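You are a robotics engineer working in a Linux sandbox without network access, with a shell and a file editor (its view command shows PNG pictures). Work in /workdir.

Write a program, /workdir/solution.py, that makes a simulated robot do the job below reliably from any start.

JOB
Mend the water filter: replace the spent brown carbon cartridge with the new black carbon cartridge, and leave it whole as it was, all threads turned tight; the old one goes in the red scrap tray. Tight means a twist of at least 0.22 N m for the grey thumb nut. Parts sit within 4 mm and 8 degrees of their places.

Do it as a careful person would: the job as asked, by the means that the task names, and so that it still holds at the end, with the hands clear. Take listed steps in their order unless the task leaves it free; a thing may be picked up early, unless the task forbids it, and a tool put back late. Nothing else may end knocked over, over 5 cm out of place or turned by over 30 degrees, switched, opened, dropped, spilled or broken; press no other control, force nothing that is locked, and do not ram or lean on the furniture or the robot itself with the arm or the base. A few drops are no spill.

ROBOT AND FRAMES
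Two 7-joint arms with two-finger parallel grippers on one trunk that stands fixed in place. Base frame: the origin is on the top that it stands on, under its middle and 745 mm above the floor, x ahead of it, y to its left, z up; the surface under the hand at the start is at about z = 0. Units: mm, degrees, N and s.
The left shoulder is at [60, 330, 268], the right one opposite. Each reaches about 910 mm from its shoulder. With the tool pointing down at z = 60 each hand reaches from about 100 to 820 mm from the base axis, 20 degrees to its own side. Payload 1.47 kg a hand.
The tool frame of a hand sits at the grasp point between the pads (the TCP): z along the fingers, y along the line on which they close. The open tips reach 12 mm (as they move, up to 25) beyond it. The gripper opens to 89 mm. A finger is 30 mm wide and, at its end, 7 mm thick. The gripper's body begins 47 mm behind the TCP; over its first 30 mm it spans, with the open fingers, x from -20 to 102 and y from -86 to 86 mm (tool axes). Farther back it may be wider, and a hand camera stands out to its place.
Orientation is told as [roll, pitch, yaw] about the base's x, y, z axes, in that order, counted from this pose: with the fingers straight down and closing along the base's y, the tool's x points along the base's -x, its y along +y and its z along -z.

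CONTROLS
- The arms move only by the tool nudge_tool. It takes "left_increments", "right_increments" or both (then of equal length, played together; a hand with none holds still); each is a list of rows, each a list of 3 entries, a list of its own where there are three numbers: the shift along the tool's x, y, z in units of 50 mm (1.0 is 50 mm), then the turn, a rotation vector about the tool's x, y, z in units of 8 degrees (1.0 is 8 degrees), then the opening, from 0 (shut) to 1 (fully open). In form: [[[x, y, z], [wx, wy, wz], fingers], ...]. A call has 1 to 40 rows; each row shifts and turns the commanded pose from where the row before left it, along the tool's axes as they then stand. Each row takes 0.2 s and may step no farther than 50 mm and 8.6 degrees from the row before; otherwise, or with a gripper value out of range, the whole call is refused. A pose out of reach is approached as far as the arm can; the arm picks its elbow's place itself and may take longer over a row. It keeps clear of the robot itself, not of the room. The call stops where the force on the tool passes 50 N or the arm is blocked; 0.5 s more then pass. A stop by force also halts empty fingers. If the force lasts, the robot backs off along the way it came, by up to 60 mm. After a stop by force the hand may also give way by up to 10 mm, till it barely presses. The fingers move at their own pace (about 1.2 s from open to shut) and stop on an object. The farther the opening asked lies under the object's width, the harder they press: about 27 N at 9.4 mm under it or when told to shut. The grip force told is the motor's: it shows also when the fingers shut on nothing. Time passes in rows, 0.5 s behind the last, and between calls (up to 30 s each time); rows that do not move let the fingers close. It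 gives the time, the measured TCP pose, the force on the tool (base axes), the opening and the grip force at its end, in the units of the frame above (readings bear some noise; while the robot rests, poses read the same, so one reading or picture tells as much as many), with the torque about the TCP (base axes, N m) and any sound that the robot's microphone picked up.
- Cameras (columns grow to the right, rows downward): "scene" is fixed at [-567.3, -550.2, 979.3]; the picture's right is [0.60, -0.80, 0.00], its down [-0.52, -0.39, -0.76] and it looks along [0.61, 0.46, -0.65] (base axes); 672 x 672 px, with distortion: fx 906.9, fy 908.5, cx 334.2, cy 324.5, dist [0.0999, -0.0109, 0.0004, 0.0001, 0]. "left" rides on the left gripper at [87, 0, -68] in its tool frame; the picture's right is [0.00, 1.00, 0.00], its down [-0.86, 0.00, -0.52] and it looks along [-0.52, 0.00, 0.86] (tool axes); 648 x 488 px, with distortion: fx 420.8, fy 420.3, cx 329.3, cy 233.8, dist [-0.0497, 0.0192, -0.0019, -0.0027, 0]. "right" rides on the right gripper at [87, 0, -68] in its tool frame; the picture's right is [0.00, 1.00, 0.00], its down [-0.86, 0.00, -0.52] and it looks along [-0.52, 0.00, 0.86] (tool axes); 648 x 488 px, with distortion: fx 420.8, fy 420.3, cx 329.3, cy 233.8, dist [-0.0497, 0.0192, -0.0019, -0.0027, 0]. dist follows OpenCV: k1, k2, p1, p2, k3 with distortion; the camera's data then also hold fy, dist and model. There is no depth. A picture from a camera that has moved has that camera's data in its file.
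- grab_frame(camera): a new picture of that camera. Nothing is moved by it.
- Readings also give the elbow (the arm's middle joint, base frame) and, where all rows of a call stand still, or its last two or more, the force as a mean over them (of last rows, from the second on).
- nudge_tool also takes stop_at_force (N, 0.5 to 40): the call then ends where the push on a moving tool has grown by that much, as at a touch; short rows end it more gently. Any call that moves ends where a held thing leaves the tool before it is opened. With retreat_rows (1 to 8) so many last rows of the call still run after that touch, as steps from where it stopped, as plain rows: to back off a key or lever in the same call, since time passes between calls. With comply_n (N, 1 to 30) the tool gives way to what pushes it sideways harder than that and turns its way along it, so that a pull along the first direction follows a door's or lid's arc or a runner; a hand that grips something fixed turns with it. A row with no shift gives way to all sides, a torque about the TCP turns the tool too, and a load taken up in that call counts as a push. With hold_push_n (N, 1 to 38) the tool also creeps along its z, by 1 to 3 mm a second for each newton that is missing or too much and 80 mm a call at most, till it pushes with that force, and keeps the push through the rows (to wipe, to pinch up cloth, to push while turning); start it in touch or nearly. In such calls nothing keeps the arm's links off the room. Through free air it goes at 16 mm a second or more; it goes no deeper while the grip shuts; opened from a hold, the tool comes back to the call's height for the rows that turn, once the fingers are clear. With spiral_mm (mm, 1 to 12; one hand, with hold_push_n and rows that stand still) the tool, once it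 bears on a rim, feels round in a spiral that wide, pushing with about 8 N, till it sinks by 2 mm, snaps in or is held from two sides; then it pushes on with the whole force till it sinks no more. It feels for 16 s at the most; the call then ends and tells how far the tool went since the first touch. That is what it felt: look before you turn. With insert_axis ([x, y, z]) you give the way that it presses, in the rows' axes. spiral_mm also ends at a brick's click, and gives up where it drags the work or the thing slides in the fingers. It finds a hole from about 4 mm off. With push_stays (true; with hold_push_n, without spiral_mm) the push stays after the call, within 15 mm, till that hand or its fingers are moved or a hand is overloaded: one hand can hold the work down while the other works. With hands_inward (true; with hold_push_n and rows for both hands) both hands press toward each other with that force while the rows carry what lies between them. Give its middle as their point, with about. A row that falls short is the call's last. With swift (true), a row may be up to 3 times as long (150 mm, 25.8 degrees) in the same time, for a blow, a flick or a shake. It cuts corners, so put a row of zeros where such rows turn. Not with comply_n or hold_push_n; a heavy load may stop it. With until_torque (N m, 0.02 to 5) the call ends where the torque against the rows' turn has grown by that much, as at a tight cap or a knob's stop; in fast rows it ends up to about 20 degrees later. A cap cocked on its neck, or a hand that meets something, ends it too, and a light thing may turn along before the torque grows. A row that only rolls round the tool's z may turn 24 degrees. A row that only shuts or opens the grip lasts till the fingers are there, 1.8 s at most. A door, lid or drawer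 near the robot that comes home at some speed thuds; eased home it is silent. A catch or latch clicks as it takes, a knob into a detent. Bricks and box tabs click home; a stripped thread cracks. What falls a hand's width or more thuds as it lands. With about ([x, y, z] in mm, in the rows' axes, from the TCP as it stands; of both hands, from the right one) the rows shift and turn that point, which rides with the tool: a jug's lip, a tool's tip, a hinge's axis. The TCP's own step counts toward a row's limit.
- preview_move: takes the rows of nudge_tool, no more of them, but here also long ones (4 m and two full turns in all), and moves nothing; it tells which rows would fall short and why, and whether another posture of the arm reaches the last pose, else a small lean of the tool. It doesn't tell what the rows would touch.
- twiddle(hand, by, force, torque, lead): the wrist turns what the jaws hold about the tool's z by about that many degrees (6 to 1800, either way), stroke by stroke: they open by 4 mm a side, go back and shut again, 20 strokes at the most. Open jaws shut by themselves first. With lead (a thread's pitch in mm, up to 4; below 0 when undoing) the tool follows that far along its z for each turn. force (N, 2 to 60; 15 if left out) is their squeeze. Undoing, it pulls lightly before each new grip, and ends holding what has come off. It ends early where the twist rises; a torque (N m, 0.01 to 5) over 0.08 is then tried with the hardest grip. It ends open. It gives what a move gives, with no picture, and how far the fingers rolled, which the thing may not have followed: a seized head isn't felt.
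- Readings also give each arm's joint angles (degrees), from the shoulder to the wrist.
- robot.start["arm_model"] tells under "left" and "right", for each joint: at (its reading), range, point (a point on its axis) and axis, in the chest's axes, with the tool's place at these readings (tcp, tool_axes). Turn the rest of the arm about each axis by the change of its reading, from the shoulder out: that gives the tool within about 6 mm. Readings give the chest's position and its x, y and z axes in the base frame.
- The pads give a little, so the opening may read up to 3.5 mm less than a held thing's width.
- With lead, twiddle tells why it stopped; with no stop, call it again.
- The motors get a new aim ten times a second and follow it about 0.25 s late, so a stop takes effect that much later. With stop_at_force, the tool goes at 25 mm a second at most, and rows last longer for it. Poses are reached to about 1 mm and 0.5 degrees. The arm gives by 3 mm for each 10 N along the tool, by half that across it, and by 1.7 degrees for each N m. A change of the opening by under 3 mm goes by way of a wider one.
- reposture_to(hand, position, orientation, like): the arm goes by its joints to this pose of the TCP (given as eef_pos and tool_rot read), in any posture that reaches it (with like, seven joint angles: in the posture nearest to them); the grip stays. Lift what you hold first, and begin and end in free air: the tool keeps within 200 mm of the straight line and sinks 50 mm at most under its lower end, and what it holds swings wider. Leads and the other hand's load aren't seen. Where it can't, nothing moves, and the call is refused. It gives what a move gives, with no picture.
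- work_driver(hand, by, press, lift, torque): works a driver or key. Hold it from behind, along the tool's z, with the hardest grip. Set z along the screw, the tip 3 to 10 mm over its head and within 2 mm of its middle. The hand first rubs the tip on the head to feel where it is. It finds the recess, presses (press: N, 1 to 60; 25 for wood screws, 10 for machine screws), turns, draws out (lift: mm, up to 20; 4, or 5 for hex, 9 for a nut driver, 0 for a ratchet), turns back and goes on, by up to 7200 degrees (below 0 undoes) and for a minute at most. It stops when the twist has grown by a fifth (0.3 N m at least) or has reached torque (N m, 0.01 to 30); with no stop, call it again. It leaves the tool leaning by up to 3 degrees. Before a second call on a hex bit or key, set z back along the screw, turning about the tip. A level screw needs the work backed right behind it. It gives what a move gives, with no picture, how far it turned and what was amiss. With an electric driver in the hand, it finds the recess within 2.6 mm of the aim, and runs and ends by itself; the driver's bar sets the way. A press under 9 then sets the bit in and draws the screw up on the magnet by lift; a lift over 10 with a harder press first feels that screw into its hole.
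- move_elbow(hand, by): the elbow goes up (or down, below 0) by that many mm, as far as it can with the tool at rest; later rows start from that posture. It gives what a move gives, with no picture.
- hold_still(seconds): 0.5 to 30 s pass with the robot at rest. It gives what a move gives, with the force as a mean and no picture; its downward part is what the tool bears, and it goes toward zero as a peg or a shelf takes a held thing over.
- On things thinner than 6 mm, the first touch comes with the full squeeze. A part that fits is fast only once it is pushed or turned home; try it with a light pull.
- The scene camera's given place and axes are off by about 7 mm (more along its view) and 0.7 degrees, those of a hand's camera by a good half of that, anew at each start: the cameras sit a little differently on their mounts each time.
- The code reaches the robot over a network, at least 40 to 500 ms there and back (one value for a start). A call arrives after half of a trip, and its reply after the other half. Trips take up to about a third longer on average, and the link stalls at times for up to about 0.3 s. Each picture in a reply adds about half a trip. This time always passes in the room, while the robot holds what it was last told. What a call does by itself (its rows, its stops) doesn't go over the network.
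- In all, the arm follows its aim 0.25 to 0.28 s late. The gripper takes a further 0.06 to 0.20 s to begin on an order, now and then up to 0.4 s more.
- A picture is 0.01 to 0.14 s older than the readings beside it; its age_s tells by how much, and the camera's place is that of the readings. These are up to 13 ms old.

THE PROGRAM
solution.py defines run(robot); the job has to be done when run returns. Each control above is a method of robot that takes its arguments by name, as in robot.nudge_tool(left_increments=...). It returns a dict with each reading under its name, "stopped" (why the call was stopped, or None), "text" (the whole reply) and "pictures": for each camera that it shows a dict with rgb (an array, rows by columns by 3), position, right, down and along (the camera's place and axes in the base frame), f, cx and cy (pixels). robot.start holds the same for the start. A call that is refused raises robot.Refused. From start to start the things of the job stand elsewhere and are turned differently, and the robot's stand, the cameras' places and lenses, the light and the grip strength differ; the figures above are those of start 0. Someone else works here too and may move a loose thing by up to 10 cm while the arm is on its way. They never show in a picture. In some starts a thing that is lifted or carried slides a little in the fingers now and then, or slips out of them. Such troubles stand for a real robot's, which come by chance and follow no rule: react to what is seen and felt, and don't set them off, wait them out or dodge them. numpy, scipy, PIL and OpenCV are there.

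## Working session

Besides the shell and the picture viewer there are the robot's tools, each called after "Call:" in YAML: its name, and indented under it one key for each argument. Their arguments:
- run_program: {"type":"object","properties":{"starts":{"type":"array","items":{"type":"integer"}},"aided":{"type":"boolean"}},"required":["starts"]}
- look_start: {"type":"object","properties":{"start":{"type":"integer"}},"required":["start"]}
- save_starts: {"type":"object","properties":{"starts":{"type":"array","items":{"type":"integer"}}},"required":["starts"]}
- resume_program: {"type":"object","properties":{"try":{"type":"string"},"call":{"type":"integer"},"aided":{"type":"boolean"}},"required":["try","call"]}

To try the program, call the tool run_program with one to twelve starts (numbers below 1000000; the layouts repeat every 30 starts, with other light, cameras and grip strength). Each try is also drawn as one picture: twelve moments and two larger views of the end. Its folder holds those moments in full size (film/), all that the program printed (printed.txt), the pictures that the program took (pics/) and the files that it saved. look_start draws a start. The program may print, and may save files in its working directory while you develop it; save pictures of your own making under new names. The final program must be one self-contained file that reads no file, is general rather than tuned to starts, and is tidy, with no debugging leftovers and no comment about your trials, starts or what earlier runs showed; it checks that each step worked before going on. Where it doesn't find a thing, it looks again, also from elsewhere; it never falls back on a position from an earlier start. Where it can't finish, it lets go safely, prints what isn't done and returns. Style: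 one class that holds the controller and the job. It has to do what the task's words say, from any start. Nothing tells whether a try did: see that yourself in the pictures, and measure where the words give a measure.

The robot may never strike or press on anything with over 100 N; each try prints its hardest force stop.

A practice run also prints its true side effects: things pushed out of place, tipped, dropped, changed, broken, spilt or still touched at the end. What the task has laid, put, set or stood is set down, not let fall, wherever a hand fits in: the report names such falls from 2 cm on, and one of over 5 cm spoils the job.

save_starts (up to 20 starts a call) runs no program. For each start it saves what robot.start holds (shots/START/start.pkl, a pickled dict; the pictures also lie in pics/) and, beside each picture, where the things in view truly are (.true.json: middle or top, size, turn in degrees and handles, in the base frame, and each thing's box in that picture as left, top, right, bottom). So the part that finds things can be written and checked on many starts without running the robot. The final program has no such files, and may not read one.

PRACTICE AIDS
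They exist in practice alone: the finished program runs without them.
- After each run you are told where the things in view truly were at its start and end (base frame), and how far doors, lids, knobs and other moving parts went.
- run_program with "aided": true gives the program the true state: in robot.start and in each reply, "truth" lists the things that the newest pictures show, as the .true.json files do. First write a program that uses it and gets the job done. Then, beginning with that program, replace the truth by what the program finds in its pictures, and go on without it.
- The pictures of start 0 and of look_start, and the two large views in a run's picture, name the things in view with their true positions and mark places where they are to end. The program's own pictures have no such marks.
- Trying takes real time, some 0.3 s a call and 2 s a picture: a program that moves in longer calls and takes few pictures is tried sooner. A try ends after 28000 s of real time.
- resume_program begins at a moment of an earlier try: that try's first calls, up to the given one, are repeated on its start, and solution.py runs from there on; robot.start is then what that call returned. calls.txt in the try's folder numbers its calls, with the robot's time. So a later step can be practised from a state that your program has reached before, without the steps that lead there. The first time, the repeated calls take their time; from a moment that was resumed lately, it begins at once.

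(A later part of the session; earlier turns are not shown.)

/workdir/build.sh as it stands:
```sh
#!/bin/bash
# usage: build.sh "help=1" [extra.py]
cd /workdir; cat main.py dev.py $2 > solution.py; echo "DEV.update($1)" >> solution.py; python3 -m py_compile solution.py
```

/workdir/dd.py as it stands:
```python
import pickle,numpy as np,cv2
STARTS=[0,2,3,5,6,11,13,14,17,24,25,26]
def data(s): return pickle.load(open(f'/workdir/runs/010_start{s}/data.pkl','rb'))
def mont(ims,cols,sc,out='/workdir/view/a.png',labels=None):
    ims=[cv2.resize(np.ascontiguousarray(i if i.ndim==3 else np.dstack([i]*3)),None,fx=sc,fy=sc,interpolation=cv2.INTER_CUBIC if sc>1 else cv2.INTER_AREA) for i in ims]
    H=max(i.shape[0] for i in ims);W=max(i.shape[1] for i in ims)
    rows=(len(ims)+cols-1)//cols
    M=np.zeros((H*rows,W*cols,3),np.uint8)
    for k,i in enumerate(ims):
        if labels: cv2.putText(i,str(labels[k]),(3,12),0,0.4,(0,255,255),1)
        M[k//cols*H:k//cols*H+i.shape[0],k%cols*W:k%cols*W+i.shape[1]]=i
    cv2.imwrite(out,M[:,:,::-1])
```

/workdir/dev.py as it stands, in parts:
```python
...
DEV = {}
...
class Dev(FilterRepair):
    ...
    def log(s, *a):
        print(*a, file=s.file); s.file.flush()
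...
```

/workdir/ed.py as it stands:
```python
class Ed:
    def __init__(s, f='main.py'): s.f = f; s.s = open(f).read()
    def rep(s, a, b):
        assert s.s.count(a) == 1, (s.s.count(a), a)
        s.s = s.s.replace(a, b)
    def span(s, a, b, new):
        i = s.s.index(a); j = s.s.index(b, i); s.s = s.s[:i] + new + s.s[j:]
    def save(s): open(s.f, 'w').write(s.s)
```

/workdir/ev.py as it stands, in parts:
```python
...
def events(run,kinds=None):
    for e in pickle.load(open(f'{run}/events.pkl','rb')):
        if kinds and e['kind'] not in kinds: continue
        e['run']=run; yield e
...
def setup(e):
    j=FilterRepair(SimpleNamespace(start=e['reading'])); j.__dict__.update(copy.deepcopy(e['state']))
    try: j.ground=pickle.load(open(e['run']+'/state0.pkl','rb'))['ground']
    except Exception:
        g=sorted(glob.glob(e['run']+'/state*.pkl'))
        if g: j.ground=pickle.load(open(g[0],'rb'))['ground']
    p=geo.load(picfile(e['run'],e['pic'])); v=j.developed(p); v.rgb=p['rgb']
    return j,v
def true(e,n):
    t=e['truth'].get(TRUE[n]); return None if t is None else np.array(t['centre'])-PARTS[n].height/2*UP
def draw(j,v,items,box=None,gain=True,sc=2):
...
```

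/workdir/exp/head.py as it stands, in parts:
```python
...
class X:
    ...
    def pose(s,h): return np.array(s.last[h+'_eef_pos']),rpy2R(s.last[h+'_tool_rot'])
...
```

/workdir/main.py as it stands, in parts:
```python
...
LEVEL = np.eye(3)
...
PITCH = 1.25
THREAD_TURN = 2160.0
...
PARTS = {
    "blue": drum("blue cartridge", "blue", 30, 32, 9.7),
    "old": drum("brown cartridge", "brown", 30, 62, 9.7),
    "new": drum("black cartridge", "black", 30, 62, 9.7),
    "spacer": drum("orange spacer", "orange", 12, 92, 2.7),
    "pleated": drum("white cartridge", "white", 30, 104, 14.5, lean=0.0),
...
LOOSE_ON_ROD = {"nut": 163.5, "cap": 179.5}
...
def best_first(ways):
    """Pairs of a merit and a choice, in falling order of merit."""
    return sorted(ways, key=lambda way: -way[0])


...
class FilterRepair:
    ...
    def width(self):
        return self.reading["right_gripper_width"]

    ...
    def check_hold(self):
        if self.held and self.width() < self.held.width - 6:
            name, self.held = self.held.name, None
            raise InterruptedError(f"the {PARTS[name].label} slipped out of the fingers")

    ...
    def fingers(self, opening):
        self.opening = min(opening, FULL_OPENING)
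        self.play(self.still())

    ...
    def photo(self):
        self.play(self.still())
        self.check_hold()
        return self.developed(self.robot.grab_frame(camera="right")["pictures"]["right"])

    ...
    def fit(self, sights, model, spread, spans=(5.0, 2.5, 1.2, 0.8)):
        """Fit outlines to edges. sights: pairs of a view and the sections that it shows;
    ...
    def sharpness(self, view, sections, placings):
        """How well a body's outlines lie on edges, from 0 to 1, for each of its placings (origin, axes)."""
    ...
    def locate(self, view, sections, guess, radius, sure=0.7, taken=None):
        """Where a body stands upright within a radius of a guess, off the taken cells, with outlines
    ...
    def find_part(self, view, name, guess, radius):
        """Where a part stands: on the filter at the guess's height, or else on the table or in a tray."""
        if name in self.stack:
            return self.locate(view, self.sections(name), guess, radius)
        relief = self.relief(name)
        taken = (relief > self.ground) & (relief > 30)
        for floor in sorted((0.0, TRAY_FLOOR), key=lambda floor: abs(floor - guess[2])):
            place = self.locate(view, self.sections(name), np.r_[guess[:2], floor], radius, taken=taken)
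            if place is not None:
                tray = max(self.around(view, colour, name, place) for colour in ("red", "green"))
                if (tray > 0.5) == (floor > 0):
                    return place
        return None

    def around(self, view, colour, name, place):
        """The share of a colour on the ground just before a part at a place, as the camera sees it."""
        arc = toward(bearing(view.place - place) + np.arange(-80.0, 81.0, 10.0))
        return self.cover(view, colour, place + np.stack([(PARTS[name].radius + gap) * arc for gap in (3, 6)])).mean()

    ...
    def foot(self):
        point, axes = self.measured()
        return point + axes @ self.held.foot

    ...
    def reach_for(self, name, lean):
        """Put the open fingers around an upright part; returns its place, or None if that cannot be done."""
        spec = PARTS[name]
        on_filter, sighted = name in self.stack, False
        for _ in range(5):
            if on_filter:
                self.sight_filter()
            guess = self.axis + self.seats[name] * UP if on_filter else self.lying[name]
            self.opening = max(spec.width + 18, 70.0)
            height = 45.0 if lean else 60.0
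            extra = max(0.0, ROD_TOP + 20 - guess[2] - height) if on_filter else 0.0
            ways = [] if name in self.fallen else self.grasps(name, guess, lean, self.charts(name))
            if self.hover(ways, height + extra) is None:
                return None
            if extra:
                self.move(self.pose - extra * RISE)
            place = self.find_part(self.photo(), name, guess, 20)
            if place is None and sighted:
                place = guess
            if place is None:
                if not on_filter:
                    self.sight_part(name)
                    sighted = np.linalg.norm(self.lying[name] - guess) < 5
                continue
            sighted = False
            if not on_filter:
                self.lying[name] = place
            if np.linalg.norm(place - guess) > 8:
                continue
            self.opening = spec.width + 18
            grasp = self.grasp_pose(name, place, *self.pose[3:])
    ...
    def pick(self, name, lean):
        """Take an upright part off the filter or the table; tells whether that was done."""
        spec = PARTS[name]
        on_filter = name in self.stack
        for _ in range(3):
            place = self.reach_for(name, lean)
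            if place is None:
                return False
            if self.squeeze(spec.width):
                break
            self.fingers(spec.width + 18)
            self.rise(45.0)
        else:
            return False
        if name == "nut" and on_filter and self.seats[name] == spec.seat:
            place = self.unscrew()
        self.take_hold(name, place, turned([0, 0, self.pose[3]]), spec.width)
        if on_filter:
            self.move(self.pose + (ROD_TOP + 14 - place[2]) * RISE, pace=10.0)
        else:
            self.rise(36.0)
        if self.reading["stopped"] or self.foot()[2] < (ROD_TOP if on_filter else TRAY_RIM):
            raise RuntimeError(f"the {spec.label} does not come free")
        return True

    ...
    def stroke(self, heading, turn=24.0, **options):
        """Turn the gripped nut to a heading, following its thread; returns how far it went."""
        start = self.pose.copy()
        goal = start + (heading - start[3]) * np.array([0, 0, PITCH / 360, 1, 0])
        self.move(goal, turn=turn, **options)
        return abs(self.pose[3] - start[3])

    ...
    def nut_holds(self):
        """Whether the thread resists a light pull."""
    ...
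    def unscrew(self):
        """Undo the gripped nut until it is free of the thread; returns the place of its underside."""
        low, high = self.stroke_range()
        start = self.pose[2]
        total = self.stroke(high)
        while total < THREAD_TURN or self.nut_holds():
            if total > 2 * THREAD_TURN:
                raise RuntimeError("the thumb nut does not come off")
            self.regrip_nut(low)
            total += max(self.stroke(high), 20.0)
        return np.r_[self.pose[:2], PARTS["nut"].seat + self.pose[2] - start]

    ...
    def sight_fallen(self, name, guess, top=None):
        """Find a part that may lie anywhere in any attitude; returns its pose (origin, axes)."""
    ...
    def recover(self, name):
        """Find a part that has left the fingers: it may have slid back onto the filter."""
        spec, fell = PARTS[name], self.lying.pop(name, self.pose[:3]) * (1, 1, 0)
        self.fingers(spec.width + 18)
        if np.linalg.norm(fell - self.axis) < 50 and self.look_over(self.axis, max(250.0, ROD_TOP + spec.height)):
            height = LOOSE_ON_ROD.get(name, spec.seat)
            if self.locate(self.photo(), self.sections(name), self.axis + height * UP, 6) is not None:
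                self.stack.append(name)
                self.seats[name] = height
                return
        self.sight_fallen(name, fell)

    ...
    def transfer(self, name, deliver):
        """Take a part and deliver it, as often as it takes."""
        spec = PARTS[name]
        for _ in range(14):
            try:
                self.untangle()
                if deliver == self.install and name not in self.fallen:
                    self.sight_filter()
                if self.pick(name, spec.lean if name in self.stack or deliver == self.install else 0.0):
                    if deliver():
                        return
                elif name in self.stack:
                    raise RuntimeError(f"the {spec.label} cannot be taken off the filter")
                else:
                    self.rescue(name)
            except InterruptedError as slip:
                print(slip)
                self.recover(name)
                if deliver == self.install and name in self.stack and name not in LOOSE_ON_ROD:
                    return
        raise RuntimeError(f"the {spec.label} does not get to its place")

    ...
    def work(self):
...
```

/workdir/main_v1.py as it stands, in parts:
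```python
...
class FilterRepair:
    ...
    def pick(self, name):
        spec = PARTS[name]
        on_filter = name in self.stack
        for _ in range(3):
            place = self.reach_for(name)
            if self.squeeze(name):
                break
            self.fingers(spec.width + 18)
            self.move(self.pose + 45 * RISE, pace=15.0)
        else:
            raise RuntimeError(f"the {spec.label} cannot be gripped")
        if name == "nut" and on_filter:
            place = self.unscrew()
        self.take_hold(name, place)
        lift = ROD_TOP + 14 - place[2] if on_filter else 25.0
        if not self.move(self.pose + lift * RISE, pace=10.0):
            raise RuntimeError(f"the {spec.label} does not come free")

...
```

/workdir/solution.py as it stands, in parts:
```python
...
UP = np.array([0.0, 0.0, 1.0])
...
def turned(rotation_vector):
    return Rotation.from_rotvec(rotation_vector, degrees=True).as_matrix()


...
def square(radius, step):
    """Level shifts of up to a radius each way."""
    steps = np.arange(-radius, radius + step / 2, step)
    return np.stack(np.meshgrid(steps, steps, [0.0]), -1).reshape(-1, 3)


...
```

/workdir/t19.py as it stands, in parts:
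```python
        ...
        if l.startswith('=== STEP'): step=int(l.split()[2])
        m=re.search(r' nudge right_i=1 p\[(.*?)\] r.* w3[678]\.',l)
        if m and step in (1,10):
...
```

```bash
cd /workdir && python3 - <<'EOF'
from ed import Ed
e=Ed('main.py')
e.rep('''        """Where a part stands: on the filter at the guess's height, or else on the table or in a tray."""
        if name in self.stack:
            return self.locate(view, self.sections(name), guess, radius)
''','''        """Where a part stands: on the filter, or else on the table or in a tray."""
        if name in self.stack:
            place = self.locate(view, self.sections(name), guess, radius)
            return None if place is None else self.gauge(view, name, place)
''')
e.rep('''    def around(self, view''','''    def gauge(self, view, name, place):
        """Move a sighting along the line of sight where the part's size shows it to sit at another height."""
        sections, ray = self.sections(name), (view.place - place) / (view.place - place)[2]
        best, best_merit = place, self.sharpness(view, sections, [(place, LEVEL)])[0] + 0.02
        for start in place + np.array([[-7.0], [4.0], [9.0]]) * ray:
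            x, _ = self.fit([(view, sections)], lambda x: (start + np.r_[x[:2], 0] + x[2] * ray, LEVEL, self.mount),
                            np.array([2.0, 2.0, 4.0]), (2.0, 1.2, 0.8))
            other = start + np.r_[x[:2], 0] + x[2] * ray
            merit = self.sharpness(view, sections, [(other, LEVEL)])[0]
            if abs(other[2] - place[2]) > 3.5 and other[2] > PARTS[name].seat - 2.5 and merit > best_merit:
                best, best_merit = other, merit
        return best

    def around(self, view''')
e.save()
EOF
cat > t20.py <<'EOF'
from ev import *
import collections,time
np.set_printoptions(suppress=True,precision=1)
D=collections.Counter();T=[]
for run in sorted(glob.glob(sys.argv[1])):
    try: es=list(events(run,['part']))
    except Exception: continue
    for e in es:
        n=e['name']
        if n not in e['state']['stack'] or e['radius']>30: continue
        try: j,v=setup(e)
        except Exception: continue
        t=true(e,n); S=j.sections(n)
        p=j.locate(v,S,e['guess'],20)
        if p is None or t is None: print(run,n,'none',t,e['guess']); continue
        t0=time.time(); q=j.gauge(v,n,p); T.append(time.time()-t0); D[n]+=1
        s0,s1=(j.sharpness(v,S,[(a,LEVEL)])[0] for a in (p,q))
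        if abs(t[2]-p[2])>2 or q is not p: print(run[5:],e['pic'],n,'p',p-t,'q',q-t,'%.2f %.2f'%(s0,s1))
print(D,np.mean(T))
EOF
(python3 t20.py 'runs/03*' > a.txt & python3 t20.py 'runs/0[12]*' > b.txt; wait); cat a.txt b.txt
```

```text
037_start1 121 nut p [-2.4 -4.7 -8. ] q [-0.8 -1.9 -3.4] 0.75 0.85
037_start14 69 cap p [2.5 5.2 7.5] q [ 0.2 -0.1 -1.4] 0.96 1.00
037_start8 207 housing p [-3. -4. -7.] q [-3. -4. -7.] 0.80 0.80
037_start8 220 housing p [-4.1 -4.8 -7. ] q [-4.1 -4.8 -7. ] 0.82 0.82
037_start8 234 housing p [-3.8 -4.8 -7. ] q [-3.8 -4.8 -7. ] 0.84 0.84
037_start8 248 housing p [-2.8 -3.7 -7. ] q [-1.2 -0.4 -1.4] 0.73 0.86
037_start8 262 housing p [-3.8 -4.8 -7. ] q [-3.8 -4.8 -7. ] 0.84 0.84
037_start8 278 housing p [-4.7 -4.4 -7. ] q [-4.7 -4.4 -7. ] 0.84 0.84
037_start8 292 housing p [-5.4 -4.9 -7. ] q [-5.4 -4.9 -7. ] 0.81 0.81
037_start8 306 housing p [-3.9 -4.2 -7. ] q [-2.4 -2.  -3.3] 0.80 0.83
037_start8 318 housing p [-4.9 -4.5 -7. ] q [-4.9 -4.5 -7. ] 0.83 0.83
037_start8 332 housing p [-4.2 -3.9 -7. ] q [-2.4 -0.4 -1.3] 0.77 0.90
Counter({'nut': 37, 'housing': 36, 'cap': 33, 'pleated': 16, 'spacer': 16, 'old': 15}) 0.08124445310605118
Counter({'cap': 56, 'nut': 51, 'housing': 50, 'pleated': 41, 'spacer': 41, 'old': 40}) 0.08021653852155132
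```

```bash
cd /workdir && cat > t21.py <<'EOF'
from ev import *
np.set_printoptions(suppress=True,precision=1)
ims=[]
for e in events('runs/037_start8',['part']):
    if e['name']!='housing' or e['pic']<200: continue
    j,v=setup(e); t=true(e,'housing'); S=j.sections('housing'); p=j.locate(v,S,e['guess'],20); ray=(v.place-p)/(v.place-p)[2]
    out=[]
    for dz in (0,4,7,10):
        near=p+dz*ray+square(4,.5); sh=j.sharpness(v,S,[(a,LEVEL) for a in near]); start=near[np.argmax(sh)]
        m=lambda x:(start+np.r_[x[:2],0]+x[2]*ray+116*(UP-turned(np.r_[x[3:],0])[:,2]),turned(np.r_[x[3:],0]),j.mount)
        x,sup=j.fit([(v,S)],m,np.array([2.,2.,4.,3,3]),(2.,1.2,.8))
        out.append('%.2f %.2f z%.1f t%s'%(sh.max(),j.sharpness(v,S,[m(x)[:2]])[0],m(x)[0][2],x[3:]))
    print(e['pic'],' | '.join(out))
    if len(ims)<2: ims.append(draw(j,v,[(r,p,LEVEL,(255,0,0)) for _,r in S]+[(r,t,LEVEL,(0,255,0)) for _,r in S],(320,320)))
cv2.imwrite('t.png',np.hstack(ims)[...,::-1])
EOF
python3 t21.py; for f in runs/0*/printed.txt; do d=$(dirname $f); if ! grep -q "class Drop" $d/solution.py 2>/dev/null; then n=$(grep -c slipped $f); [ $n -gt 0 ] && echo -n "${d#runs/}:$n "; fi; done
```

```text
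207 0.81 0.81 z29.0 t[-1.2  0.1] | 0.89 0.94 z38.9 t[-0.  -2.8] | 0.93 0.94 z39.0 t[ 0.1 -2.8] | 0.85 0.94 z39.0 t[ 0.  -2.8]
220 0.83 0.82 z31.9 t[ 0.3 -1.6] | 0.90 0.94 z39.0 t[ 0.  -2.8] | 0.93 0.94 z39.1 t[ 0.1 -2.9] | 0.85 0.94 z39.0 t[ 0.  -2.8]
234 0.84 0.82 z31.9 t[ 0.  -1.5] | 0.89 0.93 z39.1 t[ 0.1 -3. ] | 0.92 0.93 z39.1 t[ 0.1 -3. ] | 0.84 0.93 z39.1 t[ 0.1 -3. ]
248 0.80 0.81 z34.8 t[ 1.6 -2.4] | 0.90 0.92 z38.9 t[-0.2 -2.9] | 0.92 0.92 z39.0 t[-0.1 -2.9] | 0.83 0.92 z38.9 t[-0.3 -2.9]
262 0.85 0.85 z32.1 t[ 0.2 -2. ] | 0.91 0.92 z39.0 t[-0.1 -2.8] | 0.93 0.93 z39.1 t[ 0.1 -2.8] | 0.84 0.93 z39.2 t[ 0.  -2.8]
278 0.85 0.85 z34.6 t[ 1.2 -2.3] | 0.92 0.94 z39.0 t[-0.1 -2.8] | 0.93 0.94 z38.9 t[-0.1 -2.8] | 0.85 0.94 z38.9 t[-0.1 -2.9]
292 0.82 0.78 z27.2 t[-0.3  2.1] | 0.90 0.93 z39.1 t[-0.9 -2.8] | 0.94 0.94 z39.0 t[-0.9 -2.7] | 0.85 0.94 z39.1 t[-0.9 -2.8]
306 0.81 0.84 z35.4 t[-0.5 -1.2] | 0.90 0.94 z38.9 t[-0.4 -2.9] | 0.92 0.94 z38.9 t[-0.5 -2.9] | 0.86 0.94 z38.9 t[-0.5 -2.9]
318 0.85 0.84 z31.4 t[-0.1 -1.5] | 0.90 0.93 z39.0 t[-0.4 -2.9] | 0.92 0.93 z38.9 t[-0.5 -2.9] | 0.83 0.92 z39.1 t[-0.3 -2.9]
332 0.83 0.83 z35.3 t[ 1.4 -2.1] | 0.90 0.94 z38.8 t[-1.  -2.9] | 0.92 0.93 z38.8 t[-0.7 -2.9] | 0.85 0.93 z38.8 t[-0.6 -2.9]
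016_start55:1 016_start56:1 018_start52:1 019_start48:1 019_start60:1 021_start115:1 021_start50:1 021_start72:1 032_start121:2 033_start133:1 037_start14:1 037_start4:1 037_start8:2 
```

View /workdir/t.png

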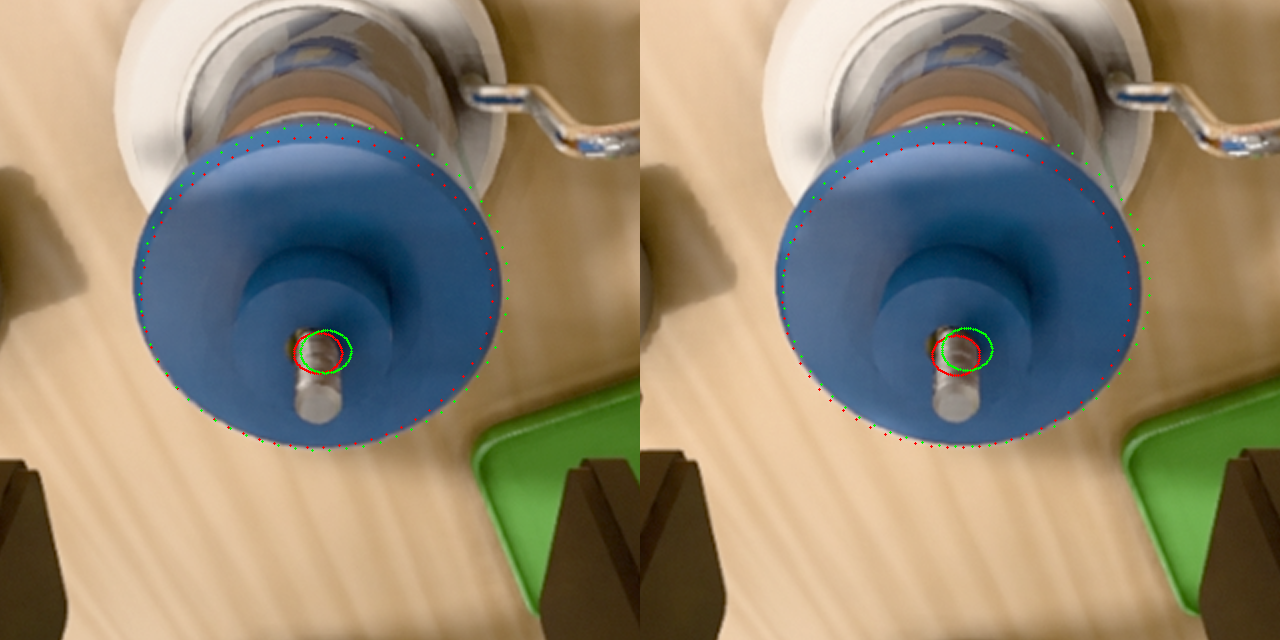

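```bash
cd /workdir && python3 - <<'EOF'
from ed import Ed
e=Ed('main.py')
e.span('''        best, best_merit = place, self.sharpness(view, sections, [(place, LEVEL)])[0] + 0.02''','''    def around(self, view''','''        ways = []
        for climb in np.arange(max(PARTS[name].seat - place[2] - 3, -12.0), 12.5):
            near = place + climb * ray + square(4, 0.5)
            sharp = self.sharpness(view, sections, [(other, LEVEL) for other in near])
            ways.append((sharp.max() + 0.02, place) if abs(climb) < 4 else (sharp.max(), near[np.argmax(sharp)]))
        return best_first(ways)[0][1]

''')
e.save()
EOF
(python3 t20.py 'runs/03*' > a.txt & python3 t20.py 'runs/0[12]*' > b.txt; wait); cat a.txt b.txt
```

```text
037_start1 121 nut p [-2.4 -4.7 -8. ] q [-1.  -1.6 -3. ] 0.75 0.87
037_start14 69 cap p [2.5 5.2 7.5] q [2.5 5.2 7.5] 0.96 0.96
037_start8 207 housing p [-3. -4. -7.] q [-1.2  0.8  0. ] 0.80 0.93
037_start8 220 housing p [-4.1 -4.8 -7. ] q [-1.9  0.1 -1. ] 0.82 0.94
037_start8 234 housing p [-3.8 -4.8 -7. ] q [-1.5  0.1 -1. ] 0.84 0.93
037_start8 248 housing p [-2.8 -3.7 -7. ] q [-1.6  0.7 -1. ] 0.73 0.92
037_start8 262 housing p [-3.8 -4.8 -7. ] q [-1.5  0.9  0. ] 0.84 0.93
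037_start8 278 housing p [-4.7 -4.4 -7. ] q [-3.  1. -1.] 0.84 0.94
037_start8 292 housing p [-5.4 -4.9 -7. ] q [-2.5  0.9  0. ] 0.81 0.94
037_start8 306 housing p [-3.9 -4.2 -7. ] q [-2.7 -0.3 -1. ] 0.80 0.93
037_start8 318 housing p [-4.9 -4.5 -7. ] q [-2.5  1.2  0. ] 0.83 0.92
037_start8 332 housing p [-4.2 -3.9 -7. ] q [-2.4  0.3  0. ] 0.77 0.92
Counter({'nut': 37, 'housing': 36, 'cap': 33, 'pleated': 16, 'spacer': 16, 'old': 15}) 0.11241893207325655
Counter({'cap': 56, 'nut': 51, 'housing': 50, 'pleated': 41, 'spacer': 41, 'old': 40}) 0.10674923209733861
```

```bash
cd /workdir && python3 - <<'EOF'
from ed import Ed
e=Ed('main.py')
e.rep('''            if not on_filter:
                self.lying[name] = place
''','''            if on_filter:
                self.seats[name] = place[2]
            else:
                self.lying[name] = place
''')
e.rep('''        if name == "nut" and on_filter and self.seats[name] == spec.seat:
            place = self.unscrew()
''','''        if name == "nut" and on_filter:
            place = self.unscrew()
''')
e.rep('''        start = self.pose[2]
        total = self.stroke(high)
        while total < THREAD_TURN or self.nut_holds():
''','''        start, height = self.pose[2], self.seats["nut"]
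        total = self.stroke(high)
        while height + total * PITCH / 360 < LOOSE_ON_ROD["nut"] or self.nut_holds():
''')
e.rep('''PARTS["nut"].seat + self.pose[2] - start]''','''height + self.pose[2] - start]''')
e.span('''            height = LOOSE_ON_ROD.get(name, spec.seat)
            if self.locate''','''        self.sight_fallen(name, fell)''','''            view, heights = self.photo(), {spec.seat, LOOSE_ON_ROD.get(name, spec.seat)}
            sightings = (self.locate(view, self.sections(name), self.axis + height * UP, 6) for height in heights)
            places = [place for place in sightings if place is not None]
            if places:
                self.stack.append(name)
                self.seats[name] = min(places, key=lambda place: np.linalg.norm((place - self.axis)[:2]))[2]
                return
''')
e.rep('''                if deliver == self.install and name in self.stack and name not in LOOSE_ON_ROD:
                    return
''','')
e.save()
EOF
awk 'length>120{print FILENAME":"FNR": "length}' main.py
cat > fault2.py <<'EOF'


# ---- practice only: let go of parts while they are on the rod
import random
class Fault(Dev):
    def __init__(s, robot):
        super().__init__(robot)
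        s.rng = random.Random(int(sum(robot.start['right_joint angles']) * 10) + DEV.get('seed', 0)); s.hit = set(); s.fuse = -1
    def perform(s, name, deliver):
        s.fuse = s.rng.randrange(8, 30) if name == 'nut' and DEV.get('nut') else -1
        super().perform(name, deliver); s.fuse = -1
    def move(s, *poses, **k):
        s.fuse -= 1
        if s.fuse == 0:
            s.log('  FAULT', s.done, s.held and s.held.name, s.pose.round(), [f.name for f in traceback.extract_stack()[-5:-1]]); raise RuntimeError('fault')
        caller = [f.name for f in traceback.extract_stack()[-4:-1]]
        if s.held and s.done not in s.hit and np.linalg.norm((s.foot() - s.axis)[:2]) < 8 and ('pick' in caller or 'slide_down' in caller) and abs(poses[-1][2] - s.pose[2]) > 12:
            s.hit.add(s.done)
            if s.held.name == 'housing' or s.rng.random() < DEV.get('p', 0.5):
                super().move(s.pose + s.rng.uniform(0.3, 0.9) * (poses[-1] - s.pose) * (1 if 'pick' in caller else 0.6), **k)
                s.log('  DROP', s.held.name, s.foot().round()); s.fingers(s.width() + 14); s.fingers(s.held.width - 13); s.check_hold(); s.log('  NOT DROPPED')
        return super().move(*poses, **k)
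def run(robot):
    d = Fault(robot)
    try: d.work()
    except Exception:
        d.log(traceback.format_exc()); print(traceback.format_exc()[-600:])
EOF
./build.sh "nut=1" fault2.py
```

```text
(no output)
```

Call:
run_program:
  starts: [1,8,9,13,22]
  aided: true

```text
start 1: the program ran to its end; ended at 1059 s after 742 calls; force stops 0; side effects: none; picture: runs/038_start1/film.png
truly, at the start (base frame, mm): water filter base middle [216.0, -37.0, 91.0], turned -78.0 degrees; blue mineral cartridge middle [205.0, -39.0, 47.0], turned -78.0 degrees; new black carbon cartridge middle [232.0, -242.0, 19.0], turned 91.0 degrees; orange spacer disc middle [205.0, -39.0, 98.0], turned -78.0 degrees; white pleated cartridge middle [205.0, -39.0, 119.0], turned -78.0 degrees; clear filter housing middle [205.0, -39.0, 94.0], turned -78.0 degrees; grey thumb nut middle [205.0, -39.0, 163.0], turned -78.0 degrees; yellow end cap middle [205.0, -39.0, 180.0], turned -78.0 degrees; spent brown carbon cartridge middle [205.0, -39.0, 77.0], turned -78.0 degrees; water filter leaflet middle [469.0, 9.0, 133.0], turned -87.0 degrees; green tray middle [232.0, -242.0, 6.0], turned -89.0 degrees; red scrap tray middle [261.0, 190.0, 6.0], turned -90.0 degrees
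truly, at the end (base frame, mm): water filter base middle [199.0, -34.0, 91.0], turned 49.0 degrees; blue mineral cartridge middle [207.0, -42.0, 47.0], turned 43.0 degrees; new black carbon cartridge middle [208.0, -41.0, 77.0], turned -179.0 degrees; orange spacer disc middle [207.0, -42.0, 98.0], turned 175.0 degrees; white pleated cartridge middle [208.0, -42.0, 119.0], turned 44.0 degrees; clear filter housing middle [207.0, -42.0, 94.0], turned 48.0 degrees; grey thumb nut middle [207.0, -42.0, 163.0], turned 34.0 degrees; yellow end cap middle [207.0, -42.0, 180.0], turned -87.0 degrees; water filter leaflet middle [469.0, 9.0, 133.0], turned -87.0 degrees; green tray middle [232.0, -242.0, 6.0], turned -89.0 degrees; red scrap tray middle [261.0, 190.0, 6.0], turned -90.0 degrees
the end cap slipped out of the fingers
Trying again: fault.
the thumb nut slipped out of the fingers
the housing slipped out of the fingers
the orange spacer slipped out of the fingers
the white cartridge slipped out of the fingers
the housing slipped out of the fingers
Trying again: fault.
The filter is mended.

start 8: the program ran to its end; ended at 1138 s after 803 calls; force stops 0; side effects: none; picture: runs/038_start8/film.png
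truly, at the start (base frame, mm): water filter base middle [195.0, 9.0, 91.0], turned -60.0 degrees; blue mineral cartridge middle [185.0, 4.0, 47.0], turned -60.0 degrees; new black carbon cartridge middle [296.0, -239.0, 19.0], turned -77.0 degrees; clear filter housing middle [185.0, 4.0, 94.0], turned -60.0 degrees; grey thumb nut middle [185.0, 4.0, 163.0], turned -60.0 degrees; yellow end cap middle [185.0, 4.0, 180.0], turned -60.0 degrees; spent brown carbon cartridge middle [185.0, 4.0, 77.0], turned -60.0 degrees; purifier scrap top [261.0, 221.0, 4.0], turned -84.0 degrees; water filter leaflet middle [478.0, 70.0, 133.0], turned -83.0 degrees; red scrap tray middle [261.0, 221.0, 6.0], turned -84.0 degrees; green tray middle [261.0, -219.0, 6.0], turned -88.0 degrees
truly, at the end (base frame, mm): water filter base middle [198.0, 19.0, 91.0], turned -17.0 degrees; blue mineral cartridge middle [195.0, 8.0, 47.0], turned -19.0 degrees; new black carbon cartridge middle [195.0, 8.0, 77.0], turned 68.0 degrees; orange spacer disc middle [194.0, 8.0, 98.0], turned -6.0 degrees; clear filter housing middle [194.0, 7.0, 94.0], turned -1.0 degrees; grey thumb nut middle [194.0, 8.0, 163.0], turned -29.0 degrees; yellow end cap middle [194.0, 8.0, 180.0], turned -84.0 degrees; spent brown carbon cartridge middle [263.0, 220.0, 19.0], turned 104.0 degrees; purifier scrap top [261.0, 221.0, 4.0], turned -84.0 degrees; water filter leaflet middle [478.0, 70.0, 133.0], turned -83.0 degrees; red scrap tray middle [261.0, 221.0, 6.0], turned -84.0 degrees; green tray middle [262.0, -219.0, 6.0], turned -88.0 degrees
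the end cap slipped out of the fingers
Trying again: fault.
the housing slipped out of the fingers
the white cartridge slipped out of the fingers
the housing slipped out of the fingers
the thumb nut slipped out of the fingers
Trying again: fault.
the thumb nut slipped out of the fingers
The filter is mended.

start 9: the program ran to its end; ended at 1130 s after 774 calls; force stops 0; side effects: none; picture: runs/038_start9/film.png
truly, at the start (base frame, mm): water filter base middle [192.0, 68.0, 91.0], turned -108.0 degrees; blue mineral cartridge middle [181.0, 72.0, 47.0], turned -108.0 degrees; new black carbon cartridge middle [210.0, -76.0, 15.0], turned -54.0 degrees; orange spacer disc middle [181.0, 72.0, 98.0], turned -108.0 degrees; white pleated cartridge middle [181.0, 72.0, 119.0], turned -108.0 degrees; clear filter housing middle [181.0, 72.0, 94.0], turned -108.0 degrees; grey thumb nut middle [181.0, 72.0, 163.0], turned -108.0 degrees; yellow end cap middle [181.0, 72.0, 180.0], turned -108.0 degrees; spent brown carbon cartridge middle [181.0, 72.0, 77.0], turned -108.0 degrees; purifier scrap top [230.0, 283.0, 4.0], turned -100.0 degrees; water filter leaflet middle [442.0, 80.0, 133.0], turned -96.0 degrees; red scrap tray middle [230.0, 283.0, 6.0], turned -100.0 degrees
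truly, at the end (base frame, mm): water filter base middle [193.0, 85.0, 91.0], turned -22.0 degrees; blue mineral cartridge middle [189.0, 75.0, 47.0], turned -26.0 degrees; new black carbon cartridge middle [189.0, 75.0, 77.0], turned -67.0 degrees; orange spacer disc middle [189.0, 75.0, 98.0], turned 14.0 degrees; white pleated cartridge middle [190.0, 74.0, 119.0], turned -26.0 degrees; clear filter housing middle [189.0, 75.0, 94.0], turned -29.0 degrees; grey thumb nut middle [189.0, 74.0, 163.0], turned -91.0 degrees; yellow end cap middle [189.0, 74.0, 180.0], turned -120.0 degrees; spent brown carbon cartridge middle [228.0, 283.0, 19.0], turned 114.0 degrees; purifier scrap top [230.0, 283.0, 4.0], turned -100.0 degrees; water filter leaflet middle [442.0, 80.0, 133.0], turned -96.0 degrees; red scrap tray middle [230.0, 283.0, 6.0], turned -100.0 degrees; green tray middle [175.0, -215.0, 6.0], turned -84.0 degrees
the end cap slipped out of the fingers
Trying again: fault.
the thumb nut slipped out of the fingers
the housing slipped out of the fingers
the white cartridge slipped out of the fingers
the brown cartridge slipped out of the fingers
the white cartridge slipped out of the fingers
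the housing slipped out of the fingers
the thumb nut slipped out of the fingers
Trying again: fault.
The filter is mended.

start 13: the program ran to its end; ended at 1017 s after 667 calls; force stops 0; side effects: purifier carbon was dropped, not set down; purifier bell was dropped, not set down; picture: runs/038_start13/film.png
truly, at the start (base frame, mm): water filter base middle [175.0, 54.0, 91.0], turned -125.0 degrees; blue mineral cartridge middle [166.0, 60.0, 47.0], turned -125.0 degrees; new black carbon cartridge middle [25.0, -198.0, 15.0], turned 137.0 degrees; orange spacer disc middle [166.0, 60.0, 98.0], turned -125.0 degrees; white pleated cartridge middle [166.0, 60.0, 119.0], turned -125.0 degrees; clear filter housing middle [166.0, 60.0, 94.0], turned -125.0 degrees; grey thumb nut middle [166.0, 60.0, 163.0], turned -125.0 degrees; yellow end cap middle [166.0, 60.0, 180.0], turned -125.0 degrees; spent brown carbon cartridge middle [166.0, 60.0, 77.0], turned -125.0 degrees; water filter leaflet middle [438.0, 119.0, 133.0], turned -84.0 degrees; green tray middle [224.0, -144.0, 6.0], turned -97.0 degrees; red scrap tray middle [213.0, 261.0, 6.0], turned -81.0 degrees
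truly, at the end (base frame, mm): water filter base middle [178.0, 69.0, 91.0], turned -65.0 degrees; blue mineral cartridge middle [168.0, 65.0, 47.0], turned -69.0 degrees; new black carbon cartridge middle [169.0, 65.0, 77.0], turned 177.0 degrees; orange spacer disc middle [169.0, 64.0, 98.0], turned -67.0 degrees; white pleated cartridge middle [169.0, 65.0, 119.0], turned -73.0 degrees; clear filter housing middle [168.0, 65.0, 94.0], turned -64.0 degrees; grey thumb nut middle [168.0, 65.0, 163.0], turned 10.0 degrees; yellow end cap middle [168.0, 65.0, 180.0], turned -123.0 degrees; water filter leaflet middle [438.0, 119.0, 133.0], turned -84.0 degrees; red scrap tray middle [213.0, 261.0, 6.0], turned -81.0 degrees; green tray middle [224.0, -144.0, 6.0], turned -97.0 degrees
Trying again: fault.
the thumb nut slipped out of the fingers
the housing slipped out of the fingers
the white cartridge slipped out of the fingers
the black cartridge slipped out of the fingers
the orange spacer slipped out of the fingers
the housing slipped out of the fingers
the thumb nut slipped out of the fingers
Trying again: fault.
The filter is mended.

start 22: the program ran to its end; ended at 1006 s after 724 calls; force stops 0; side effects: none; picture: runs/038_start22/film.png
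truly, at the start (base frame, mm): water filter base middle [193.0, -45.0, 91.0], turned -52.0 degrees; blue mineral cartridge middle [184.0, -52.0, 47.0], turned -52.0 degrees; new black carbon cartridge middle [121.0, -240.0, 15.0], turned 5.0 degrees; orange spacer disc middle [184.0, -52.0, 98.0], turned -52.0 degrees; clear filter housing middle [184.0, -52.0, 94.0], turned -52.0 degrees; grey thumb nut middle [184.0, -52.0, 163.0], turned -52.0 degrees; yellow end cap middle [184.0, -52.0, 180.0], turned -52.0 degrees; spent brown carbon cartridge middle [184.0, -52.0, 77.0], turned -52.0 degrees; purifier scrap top [266.0, 243.0, 4.0], turned -93.0 degrees; water filter leaflet middle [463.0, -29.0, 133.0], turned -94.0 degrees; red scrap tray middle [266.0, 243.0, 6.0], turned -93.0 degrees; green tray middle [263.0, -245.0, 6.0], turned -86.0 degrees
truly, at the end (base frame, mm): water filter base middle [188.0, -48.0, 91.0], turned -45.0 degrees; blue mineral cartridge middle [180.0, -56.0, 47.0], turned -45.0 degrees; new black carbon cartridge middle [180.0, -56.0, 77.0], turned 1.0 degrees; orange spacer disc middle [180.0, -56.0, 98.0], turned -65.0 degrees; clear filter housing middle [181.0, -56.0, 94.0], turned -37.0 degrees; grey thumb nut middle [180.0, -56.0, 163.0], turned 116.0 degrees; yellow end cap middle [180.0, -56.0, 180.0], turned -51.0 degrees; spent brown carbon cartridge middle [266.0, 243.0, 19.0], turned 94.0 degrees; purifier scrap top [266.0, 243.0, 4.0], turned -93.0 degrees; green tray middle [263.0, -245.0, 6.0], turned -86.0 degrees; water filter leaflet middle [463.0, -29.0, 133.0], turned -94.0 degrees; red scrap tray middle [266.0, 243.0, 6.0], turned -93.0 degrees
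Trying again: fault.
the housing slipped out of the fingers
the white cartridge slipped out of the fingers
the orange spacer slipped out of the fingers
the black cartridge slipped out of the fingers
the white cartridge slipped out of the fingers
the housing slipped out of the fingers
Trying again: fault.
The filter is mended.
```

```bash
cd /workdir && cp main.py solution.py; for r in runs/038*; do echo "## $r"; grep "FAULT\|DROP\|Traceback\|MOVED\|PART.*None true\|RESCUE\|INSPECT" $r/log.txt | tr -s ' ' | tr -d "'" | cut -c1-110 | tr '\n' '|'; echo; done
```

```text
## runs/038_start1
 DROP cap [205. -41. 188.]| FAULT 1 None [205. -40. 190. -72. 0.] [transfer, pick, unscrew, stroke]| MOVED water filter base [216.0, -37.0, 91.0] [202.0, -31.0, 91.0]| INSPECT nut [ 80. 121. 0.] (array([ 80.3, 121.2, 7. ]), 0, 0) true [81.0, 122.0, 7.0] 0 -156.0| DROP housing [210. -39. 114.]| DROP spacer [209. -39. 163.]| DROP pleated [210. -39. 145.]| PART housing None true [ 358. -261. 0.] guess [ 407.1 -295.3 0. ] tilt 0 q (0.96, 0.93)| DROP housing [211. -40. 149.]| FAULT 10 None [209. -41. 187. -72. 0.] [transfer, install, screw_tight, regrip_nut]| MOVED water filter base [202.0, -31.0, 91.0] [199.0, -34.0, 91.0]|
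## runs/038_start13
 FAULT 1 None [166. 60. 187. -60. 0.] [transfer, pick, unscrew, stroke]| DROP nut [166. 58. 190.]| MOVED water filter base [175.0, 54.0, 91.0] [179.0, 59.0, 91.0]| DROP housing [167. 59. 176.]| DROP pleated [167. 60. 178.]| DROP new [168. 59. 179.]| DROP spacer [167. 60. 145.]| DROP housing [167. 60. 159.]| DROP nut [167. 61. 179.]| FAULT 10 None [168. 60. 251. 75. 0.] [transfer, transfer, pick, reach_for]| MOVED water filter base [179.0, 59.0, 91.0] [179.0, 66.0, 91.0]|
## runs/038_start22
 DROP cap [183. -52. 181.]| NOT DROPPED| FAULT 1 None [184. -52. 185. 201. 0.] [transfer, pick, unscrew, regrip_nut]| DROP housing [182. -53. 144.]| DROP pleated [182. -53. 184.]| DROP new [181. -52. 140.]| DROP pleated [182. -53. 161.]| DROP housing [183. -53. 139.]| FAULT 10 None [183. -52. 186. 201. 0.] [transfer, install, screw_tight, stroke]|
## runs/038_start8
 DROP cap [186. 4. 188.]| FAULT 1 None [185. 4. 190. 204. 0.] [transfer, pick, unscrew, regrip_nut]| DROP housing [185. 3. 135.]| PART new None true [ 241. -227. 4.] guess [ 296.3 -238.1 4. ] tilt 0 q (0.95, 0.7)| DROP pleated [185. 3. 154.]| DROP housing [185. 3. 166.]| DROP nut [186. 4. 180.]| FAULT 10 None [186. 4. 250. 69. 0.] [look_over, <genexpr>, travel, follow]| MOVED water filter base [195.0, 9.0, 91.0] [198.0, 19.0, 91.0]| INSPECT nut [ 299. -131. 0.] (array([ 297.8, -131. , 7. ]), 0, 0) true [298.0, -131.0, 7.0] 0 -107.0| RESCUE nut call 668| INSPECT nut [ 298. -131. 0.] (array([ 297.8, -131.2, 7. ]), 0, 0) true [298.0, -131.0, 7.0] 0 -107.0| INSPECT nut [297. -88. 0.] (array([296.2, -88.9, 7. ]), 0, 0) true [296.0, -89.0, 7.0] 0 -126.0|
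## runs/038_start9
 DROP cap [181. 71. 185.]| FAULT 1 None [182. 71. 188. 208. 0.] [transfer, pick, unscrew, regrip_nut]| DROP nut [182. 69. 188.]| MOVED water filter base [191.0, 66.0, 91.0] [196.0, 76.0, 91.0]| DROP housing [185. 70. 110.]| DROP pleated [187. 70. 186.]| DROP old [187. 69. 152.]| RESCUE spacer call 419| INSPECT spacer [ 199. -344. 0.] (array([ 199.3, -343.4, 6. ]), 0, 0) true [199.0, -343.0, 6.0] 0 -136.0| INSPECT spacer [121. -87. 0.] (array([121. , -87.2, 6. ]), 0, 0) true [121.0, -87.0, 6.0] 0 169.0| DROP pleated [186. 71. 149.]| DROP housing [186. 71. 154.]| PART nut None true [ 302. -161. 0.] guess [ 308.7 -235.6 0. ] tilt 0 q (0.83, 0.6)| DROP nut [187. 70. 179.]| FAULT 10 None [187. 71. 207. 72. -0.] [look_over, <genexpr>, travel, follow]| MOVED water filter base [196.0, 76.0, 91.0] [192.0, 81.0, 91.0]| MOVED water filter base [192.0, 81.0, 91.0] [193.0, 85.0, 91.0]|
```

```bash
cd /workdir && short(){ sed -E 's/ q\[[^]]*\] e[0-9]+//; s/nudge right_i=/n/; s/; the commanded pose.*//; s/, /,/g; s/ t=[0-9/]+//; s/stopped in row ([0-9]+) \(right hand\): the/STOP\1/' | tr -s ' ' | cut -c1-${1:-125}; }; for r in 1 9 13; do echo "## $r"; grep "FILTER\|STEP\|PART nut\|FAULT\|DROP nut" runs/038_start$r/log.txt | awk '/FILTER/{y=$NF; if(y!=l){print "base yaw",y}; l=y; next}{print}' | short 100 | grep -A7 "STEP 1 \|STEP 10" | grep -v "^--" | tr '\n' '|'; echo; done; n=$(grep -n "DROP new" runs/038_start13/log.txt | cut -d: -f1); sed -n "$n,$((n+42))p" runs/038_start13/log.txt | short 110 | grep -v photo
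```

```text
## 1
=== STEP 1 nut park call 84| PART nut [205.3 -39.8 156. ] true [205. -39. 156.] guess [205.2 -40.1 156. ] tilt 0 q (0.86,0.91)| FAULT 1 None [205. -40. 190. -72. 0.] ['transfer','pick','unscrew','stroke']|=== STEP 1 nut park call 129| PART nut [204.2 -43.6 156. ] true [205. -39. 162.] guess [205.3 -40.1 156. ] tilt 0 q (0.74,0.88)| PART nut [ 80.6 121.1 0. ] true [ 81. 122. 0.] guess [ 80.3 121.2 0. ] tilt 0 q (0.88,0.72)|=== STEP 2 housing park call 229|base yaw 45.0|=== STEP 3 pleated park call 275|=== STEP 4 spacer park call 300|=== STEP 5 old scrap call 321|=== STEP 10 nut install call 563| PART nut [103.3 104.3 0. ] true [103. 105. 0.] guess [103.3 104.5 0. ] tilt 0 q (0.88,0.69)| FAULT 10 None [209. -41. 187. -72. 0.] ['transfer','install','screw_tight','regrip_nut']|=== STEP 10 nut install call 605| PART nut [208.8 -41. 156. ] true [210. -39. 159.] guess [209.4 -40. 156. ] tilt 0 q (0.79,0.85)|=== STEP 11 cap install call 713|base yaw 49.0|
## 9
=== STEP 1 nut park call 84| PART nut [181.5 71.3 156. ] true [181. 72. 156.] guess [181.3 71.1 156. ] tilt 0 q (0.84,1.0)| FAULT 1 None [182. 71. 188. 208. 0.] ['transfer','pick','unscrew','regrip_nut']|=== STEP 1 nut park call 121| PART nut [180.7 68.2 156. ] true [181. 72. 160.] guess [181.4 71.3 156. ] tilt 0 q (0.75,0.97)| DROP nut [182. 69. 188.]|base yaw -107.0| PART nut [180.2 69.2 163.5] true [180. 70. 164.] guess [180.1 69.6 163.5] tilt 0 q (0.86,0.87)|=== STEP 2 housing park call 209|base yaw -58.0|=== STEP 3 pleated park call 257|=== STEP 10 nut install call 615| PART nut [ 308.7 -235.6 0. ] true [ 309. -236. 0.] guess [ 313.6 -233.5 0. ] tilt 0 q (0.88,0.64)| PART nut None true [ 302. -161. 0.] guess [ 308.7 -235.6 0. ] tilt 0 q (0.83,0.6)| PART nut [ 302.1 -162.1 0. ] true [ 302. -161. 0.] guess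 [ 308.7 -235.6 0. ] tilt 0 q (0.87,0.69)| PART nut [ 302.3 -161.5 0. ] true [ 302. -161. 0.] guess [ 302.1 -162.1 0. ] tilt 0 q (0.9,0.79)| DROP nut [187. 70. 179.]| FAULT 10 None [187. 71. 207. 72. -0.] ['look_over','<genexpr>','travel','follow']|=== STEP 10 nut install call 668| PART nut [186.6 69.7 163.5] true [186. 70. 164.] guess [186.8 70.2 163.5] tilt 0 q (0.86,0.89)|=== STEP 11 cap install call 743|base yaw -22.0|
## 13
=== STEP 1 nut park call 59| PART nut [165.9 60.3 156. ] true [166. 60. 156.] guess [165.6 60.3 156. ] tilt 0 q (0.85,0.94)| FAULT 1 None [166. 60. 187. -60. 0.] ['transfer','pick','unscrew','stroke']|=== STEP 1 nut park call 90| PART nut [165.7 58.5 156. ] true [166. 60. 159.] guess [165.6 60.3 156. ] tilt 0 q (0.78,0.94)| DROP nut [166. 58. 190.]|base yaw -124.0| PART nut [165.4 59.8 163.5] true [165. 60. 164.] guess [165.5 60.2 163.5] tilt 0 q (0.86,0.86)|=== STEP 2 housing park call 175|base yaw -93.0|=== STEP 3 pleated park call 217|=== STEP 10 nut install call 524| PART nut [ 73.2 135.3 0. ] true [ 73. 135. 0.] guess [ 72.5 136.4 0. ] tilt 0 q (0.88,0.72)| DROP nut [167. 61. 179.]| PART nut [167. 60.1 163.5] true [167. 60. 164.] guess [167.5 59.6 163.5] tilt 0 q (0.86,0.81)| FAULT 10 None [168. 60. 251. 75. 0.] ['transfer','transfer','pick','reach_for']|=== STEP 10 nut install call 565| PART nut [167.3 59.7 163.5] true [167. 60. 164.] guess [167.5 59.3 163.5] tilt 0 q (0.85,0.83)|=== STEP 11 cap install call 637|base yaw -65.0|
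 DROP new [168. 59. 179.]
352 n1 p[168.9,62.7,215.0] r[0,-35,-105] F[-1.0,0.0,0.1] T0.0 w69.2 heard: thud
353 n1 p[168.9,62.7,215.0] r[0,-35,-105] F[0.6,0.8,-0.2] T-0.01 w43.1 
 SLIP new [168. 63. 215. 75. 35.]
354 n1 p[168.9,62.7,215.0] r[0,-35,-105] F[-0.7,0.6,0.2] T0.01 w74.0 
356 n9 p[168.0,58.4,249.4] r[0,0,-106] F[0.1,-0.3,0.7] T0.01 w74.0 
357 n1 p[168.1,58.5,249.4] r[0,0,-106] F[-0.1,-0.1,-0.4] T-0.03 w74.0 
360 n2 p[168.1,58.6,249.5] r[0,0,-106] F[-0.2,0.0,0.1] T-0.01 w88.5 
361 n1 p[168.1,58.6,249.6] r[0,0,-106] F[-0.8,0.8,0.3] T0.0 w88.5 
 FILTER new [167.3 59.6 0. ] blue [167. 60. 32.] base [179.0,59.0,91.0] -93.0
364 n2 p[168.1,58.6,249.6] r[0,0,-106] F[-0.1,0.2,0.1] T0.02 w88.5 
365 n1 p[168.1,58.6,249.6] r[0,0,-106] F[0.1,0.9,0.1] T-0.02 w88.5 
 FILTER new [167.3 59.5 0. ] blue [167. 60. 32.] base [179.0,59.0,91.0] -93.0
368 n9 p[169.0,60.6,237.3] r[0,-35,-106] F[0.1,0.3,1.1] T-0.01 w74.2 
369 n4 p[168.6,61.3,142.7] r[0,-35,-106] F[0.4,0.1,0.4] T0.04 w74.2 
370 n1 p[168.4,60.9,142.3] r[0,-35,-106] F[1.1,0.3,-0.8] T0.01 w74.2 
 PART new [168. 59. 62.] true [168. 59. 62.] guess [167.3 59.5 62. ] tilt 0 q (0.91,0.79)
372 n1 p[169.4,60.6,127.2] r[0,-35,-106] F[-0.1,-0.5,-0.1] T0.01 w74.2 
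373 n1 p[168.9,61.3,129.1] r[0,-35,-106] F[-0.7,-0.3,-0.4] T0.02 w74.2 
374 n1 p[168.9,62.7,128.1] r[0,-35,-106] F[-0.3,-0.1,0.3] T-0.01 w74.2 
375 n7 stop_at=4.0 p[169.0,62.6,98.0] r[0,-35,-106] F[0.6,0.5,0.2] T0.05 w74.2 
376 n1 p[169.0,62.5,98.1] r[0,-35,-106] F[0.0,-0.1,0.1] T0.0 w74.2 
377 n1 p[169.0,61.0,97.8] r[0,-35,-106] F[-0.2,0.2,-0.3] T-0.01 w74.2 
378 n1 p[168.6,61.3,98.0] r[0,-35,-106] F[-1.1,-0.3,0.7] T-0.02 w54.2 
379 n14 p[168.7,62.1,230.6] r[0,-35,-106] F[0.1,-0.4,-0.6] T0.06 w54.2 
381 n4 p[168.6,62.3,236.8] r[0,-35,-106] F[-0.4,-0.4,-1.2] T-0.02 w54.2 
382 n1 p[168.6,62.3,236.7] r[0,-35,-106] F[0.2,-0.8,-0.1] T0.02 w54.2 
 HOLD new prior [167.9 60. 200.7] fit [167.9 60. 200.7] true [168. 60. 201.] tilt 0 lean 35.0
 fit [-0.19 -1.22] [0.93]
 INPLACE True
384 n2 p[167.8,61.8,222.1] r[0,-35,-106] F[0.0,0.1,-0.6] T0.01 w54.2 
385 n1 p[167.8,61.9,223.1] r[0,-35,-106] F[-0.1,-0.2,-1.3] T0.01 w54.2 
386 n27 stop_at=3.5 p[168.4,62.1,98.1] r[0,-35,-106] F[0.6,0.0,0.1] T-0.03 w54.2 STOP27 force on the tool chan
387 n1 p[168.5,62.1,98.1] r[0,-35,-106] F[0.4,0.0,-0.4] T0.0 w72.0 
388 n4 p[168.3,61.7,128.1] r[0,-35,-106] F[0.3,0.6,0.2] T0.02 w72.0 
=== STEP 7 spacer install call 388
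390 n12 p[167.5,59.9,249.8] r[0,0,-106] F[0.3,-0.2,-0.2] T0.01 w88.8 
391 n1 p[167.5,59.7,249.6] r[0,0,-106] F[-0.3,-0.5,-0.3] T-0.03 w88.8 
```

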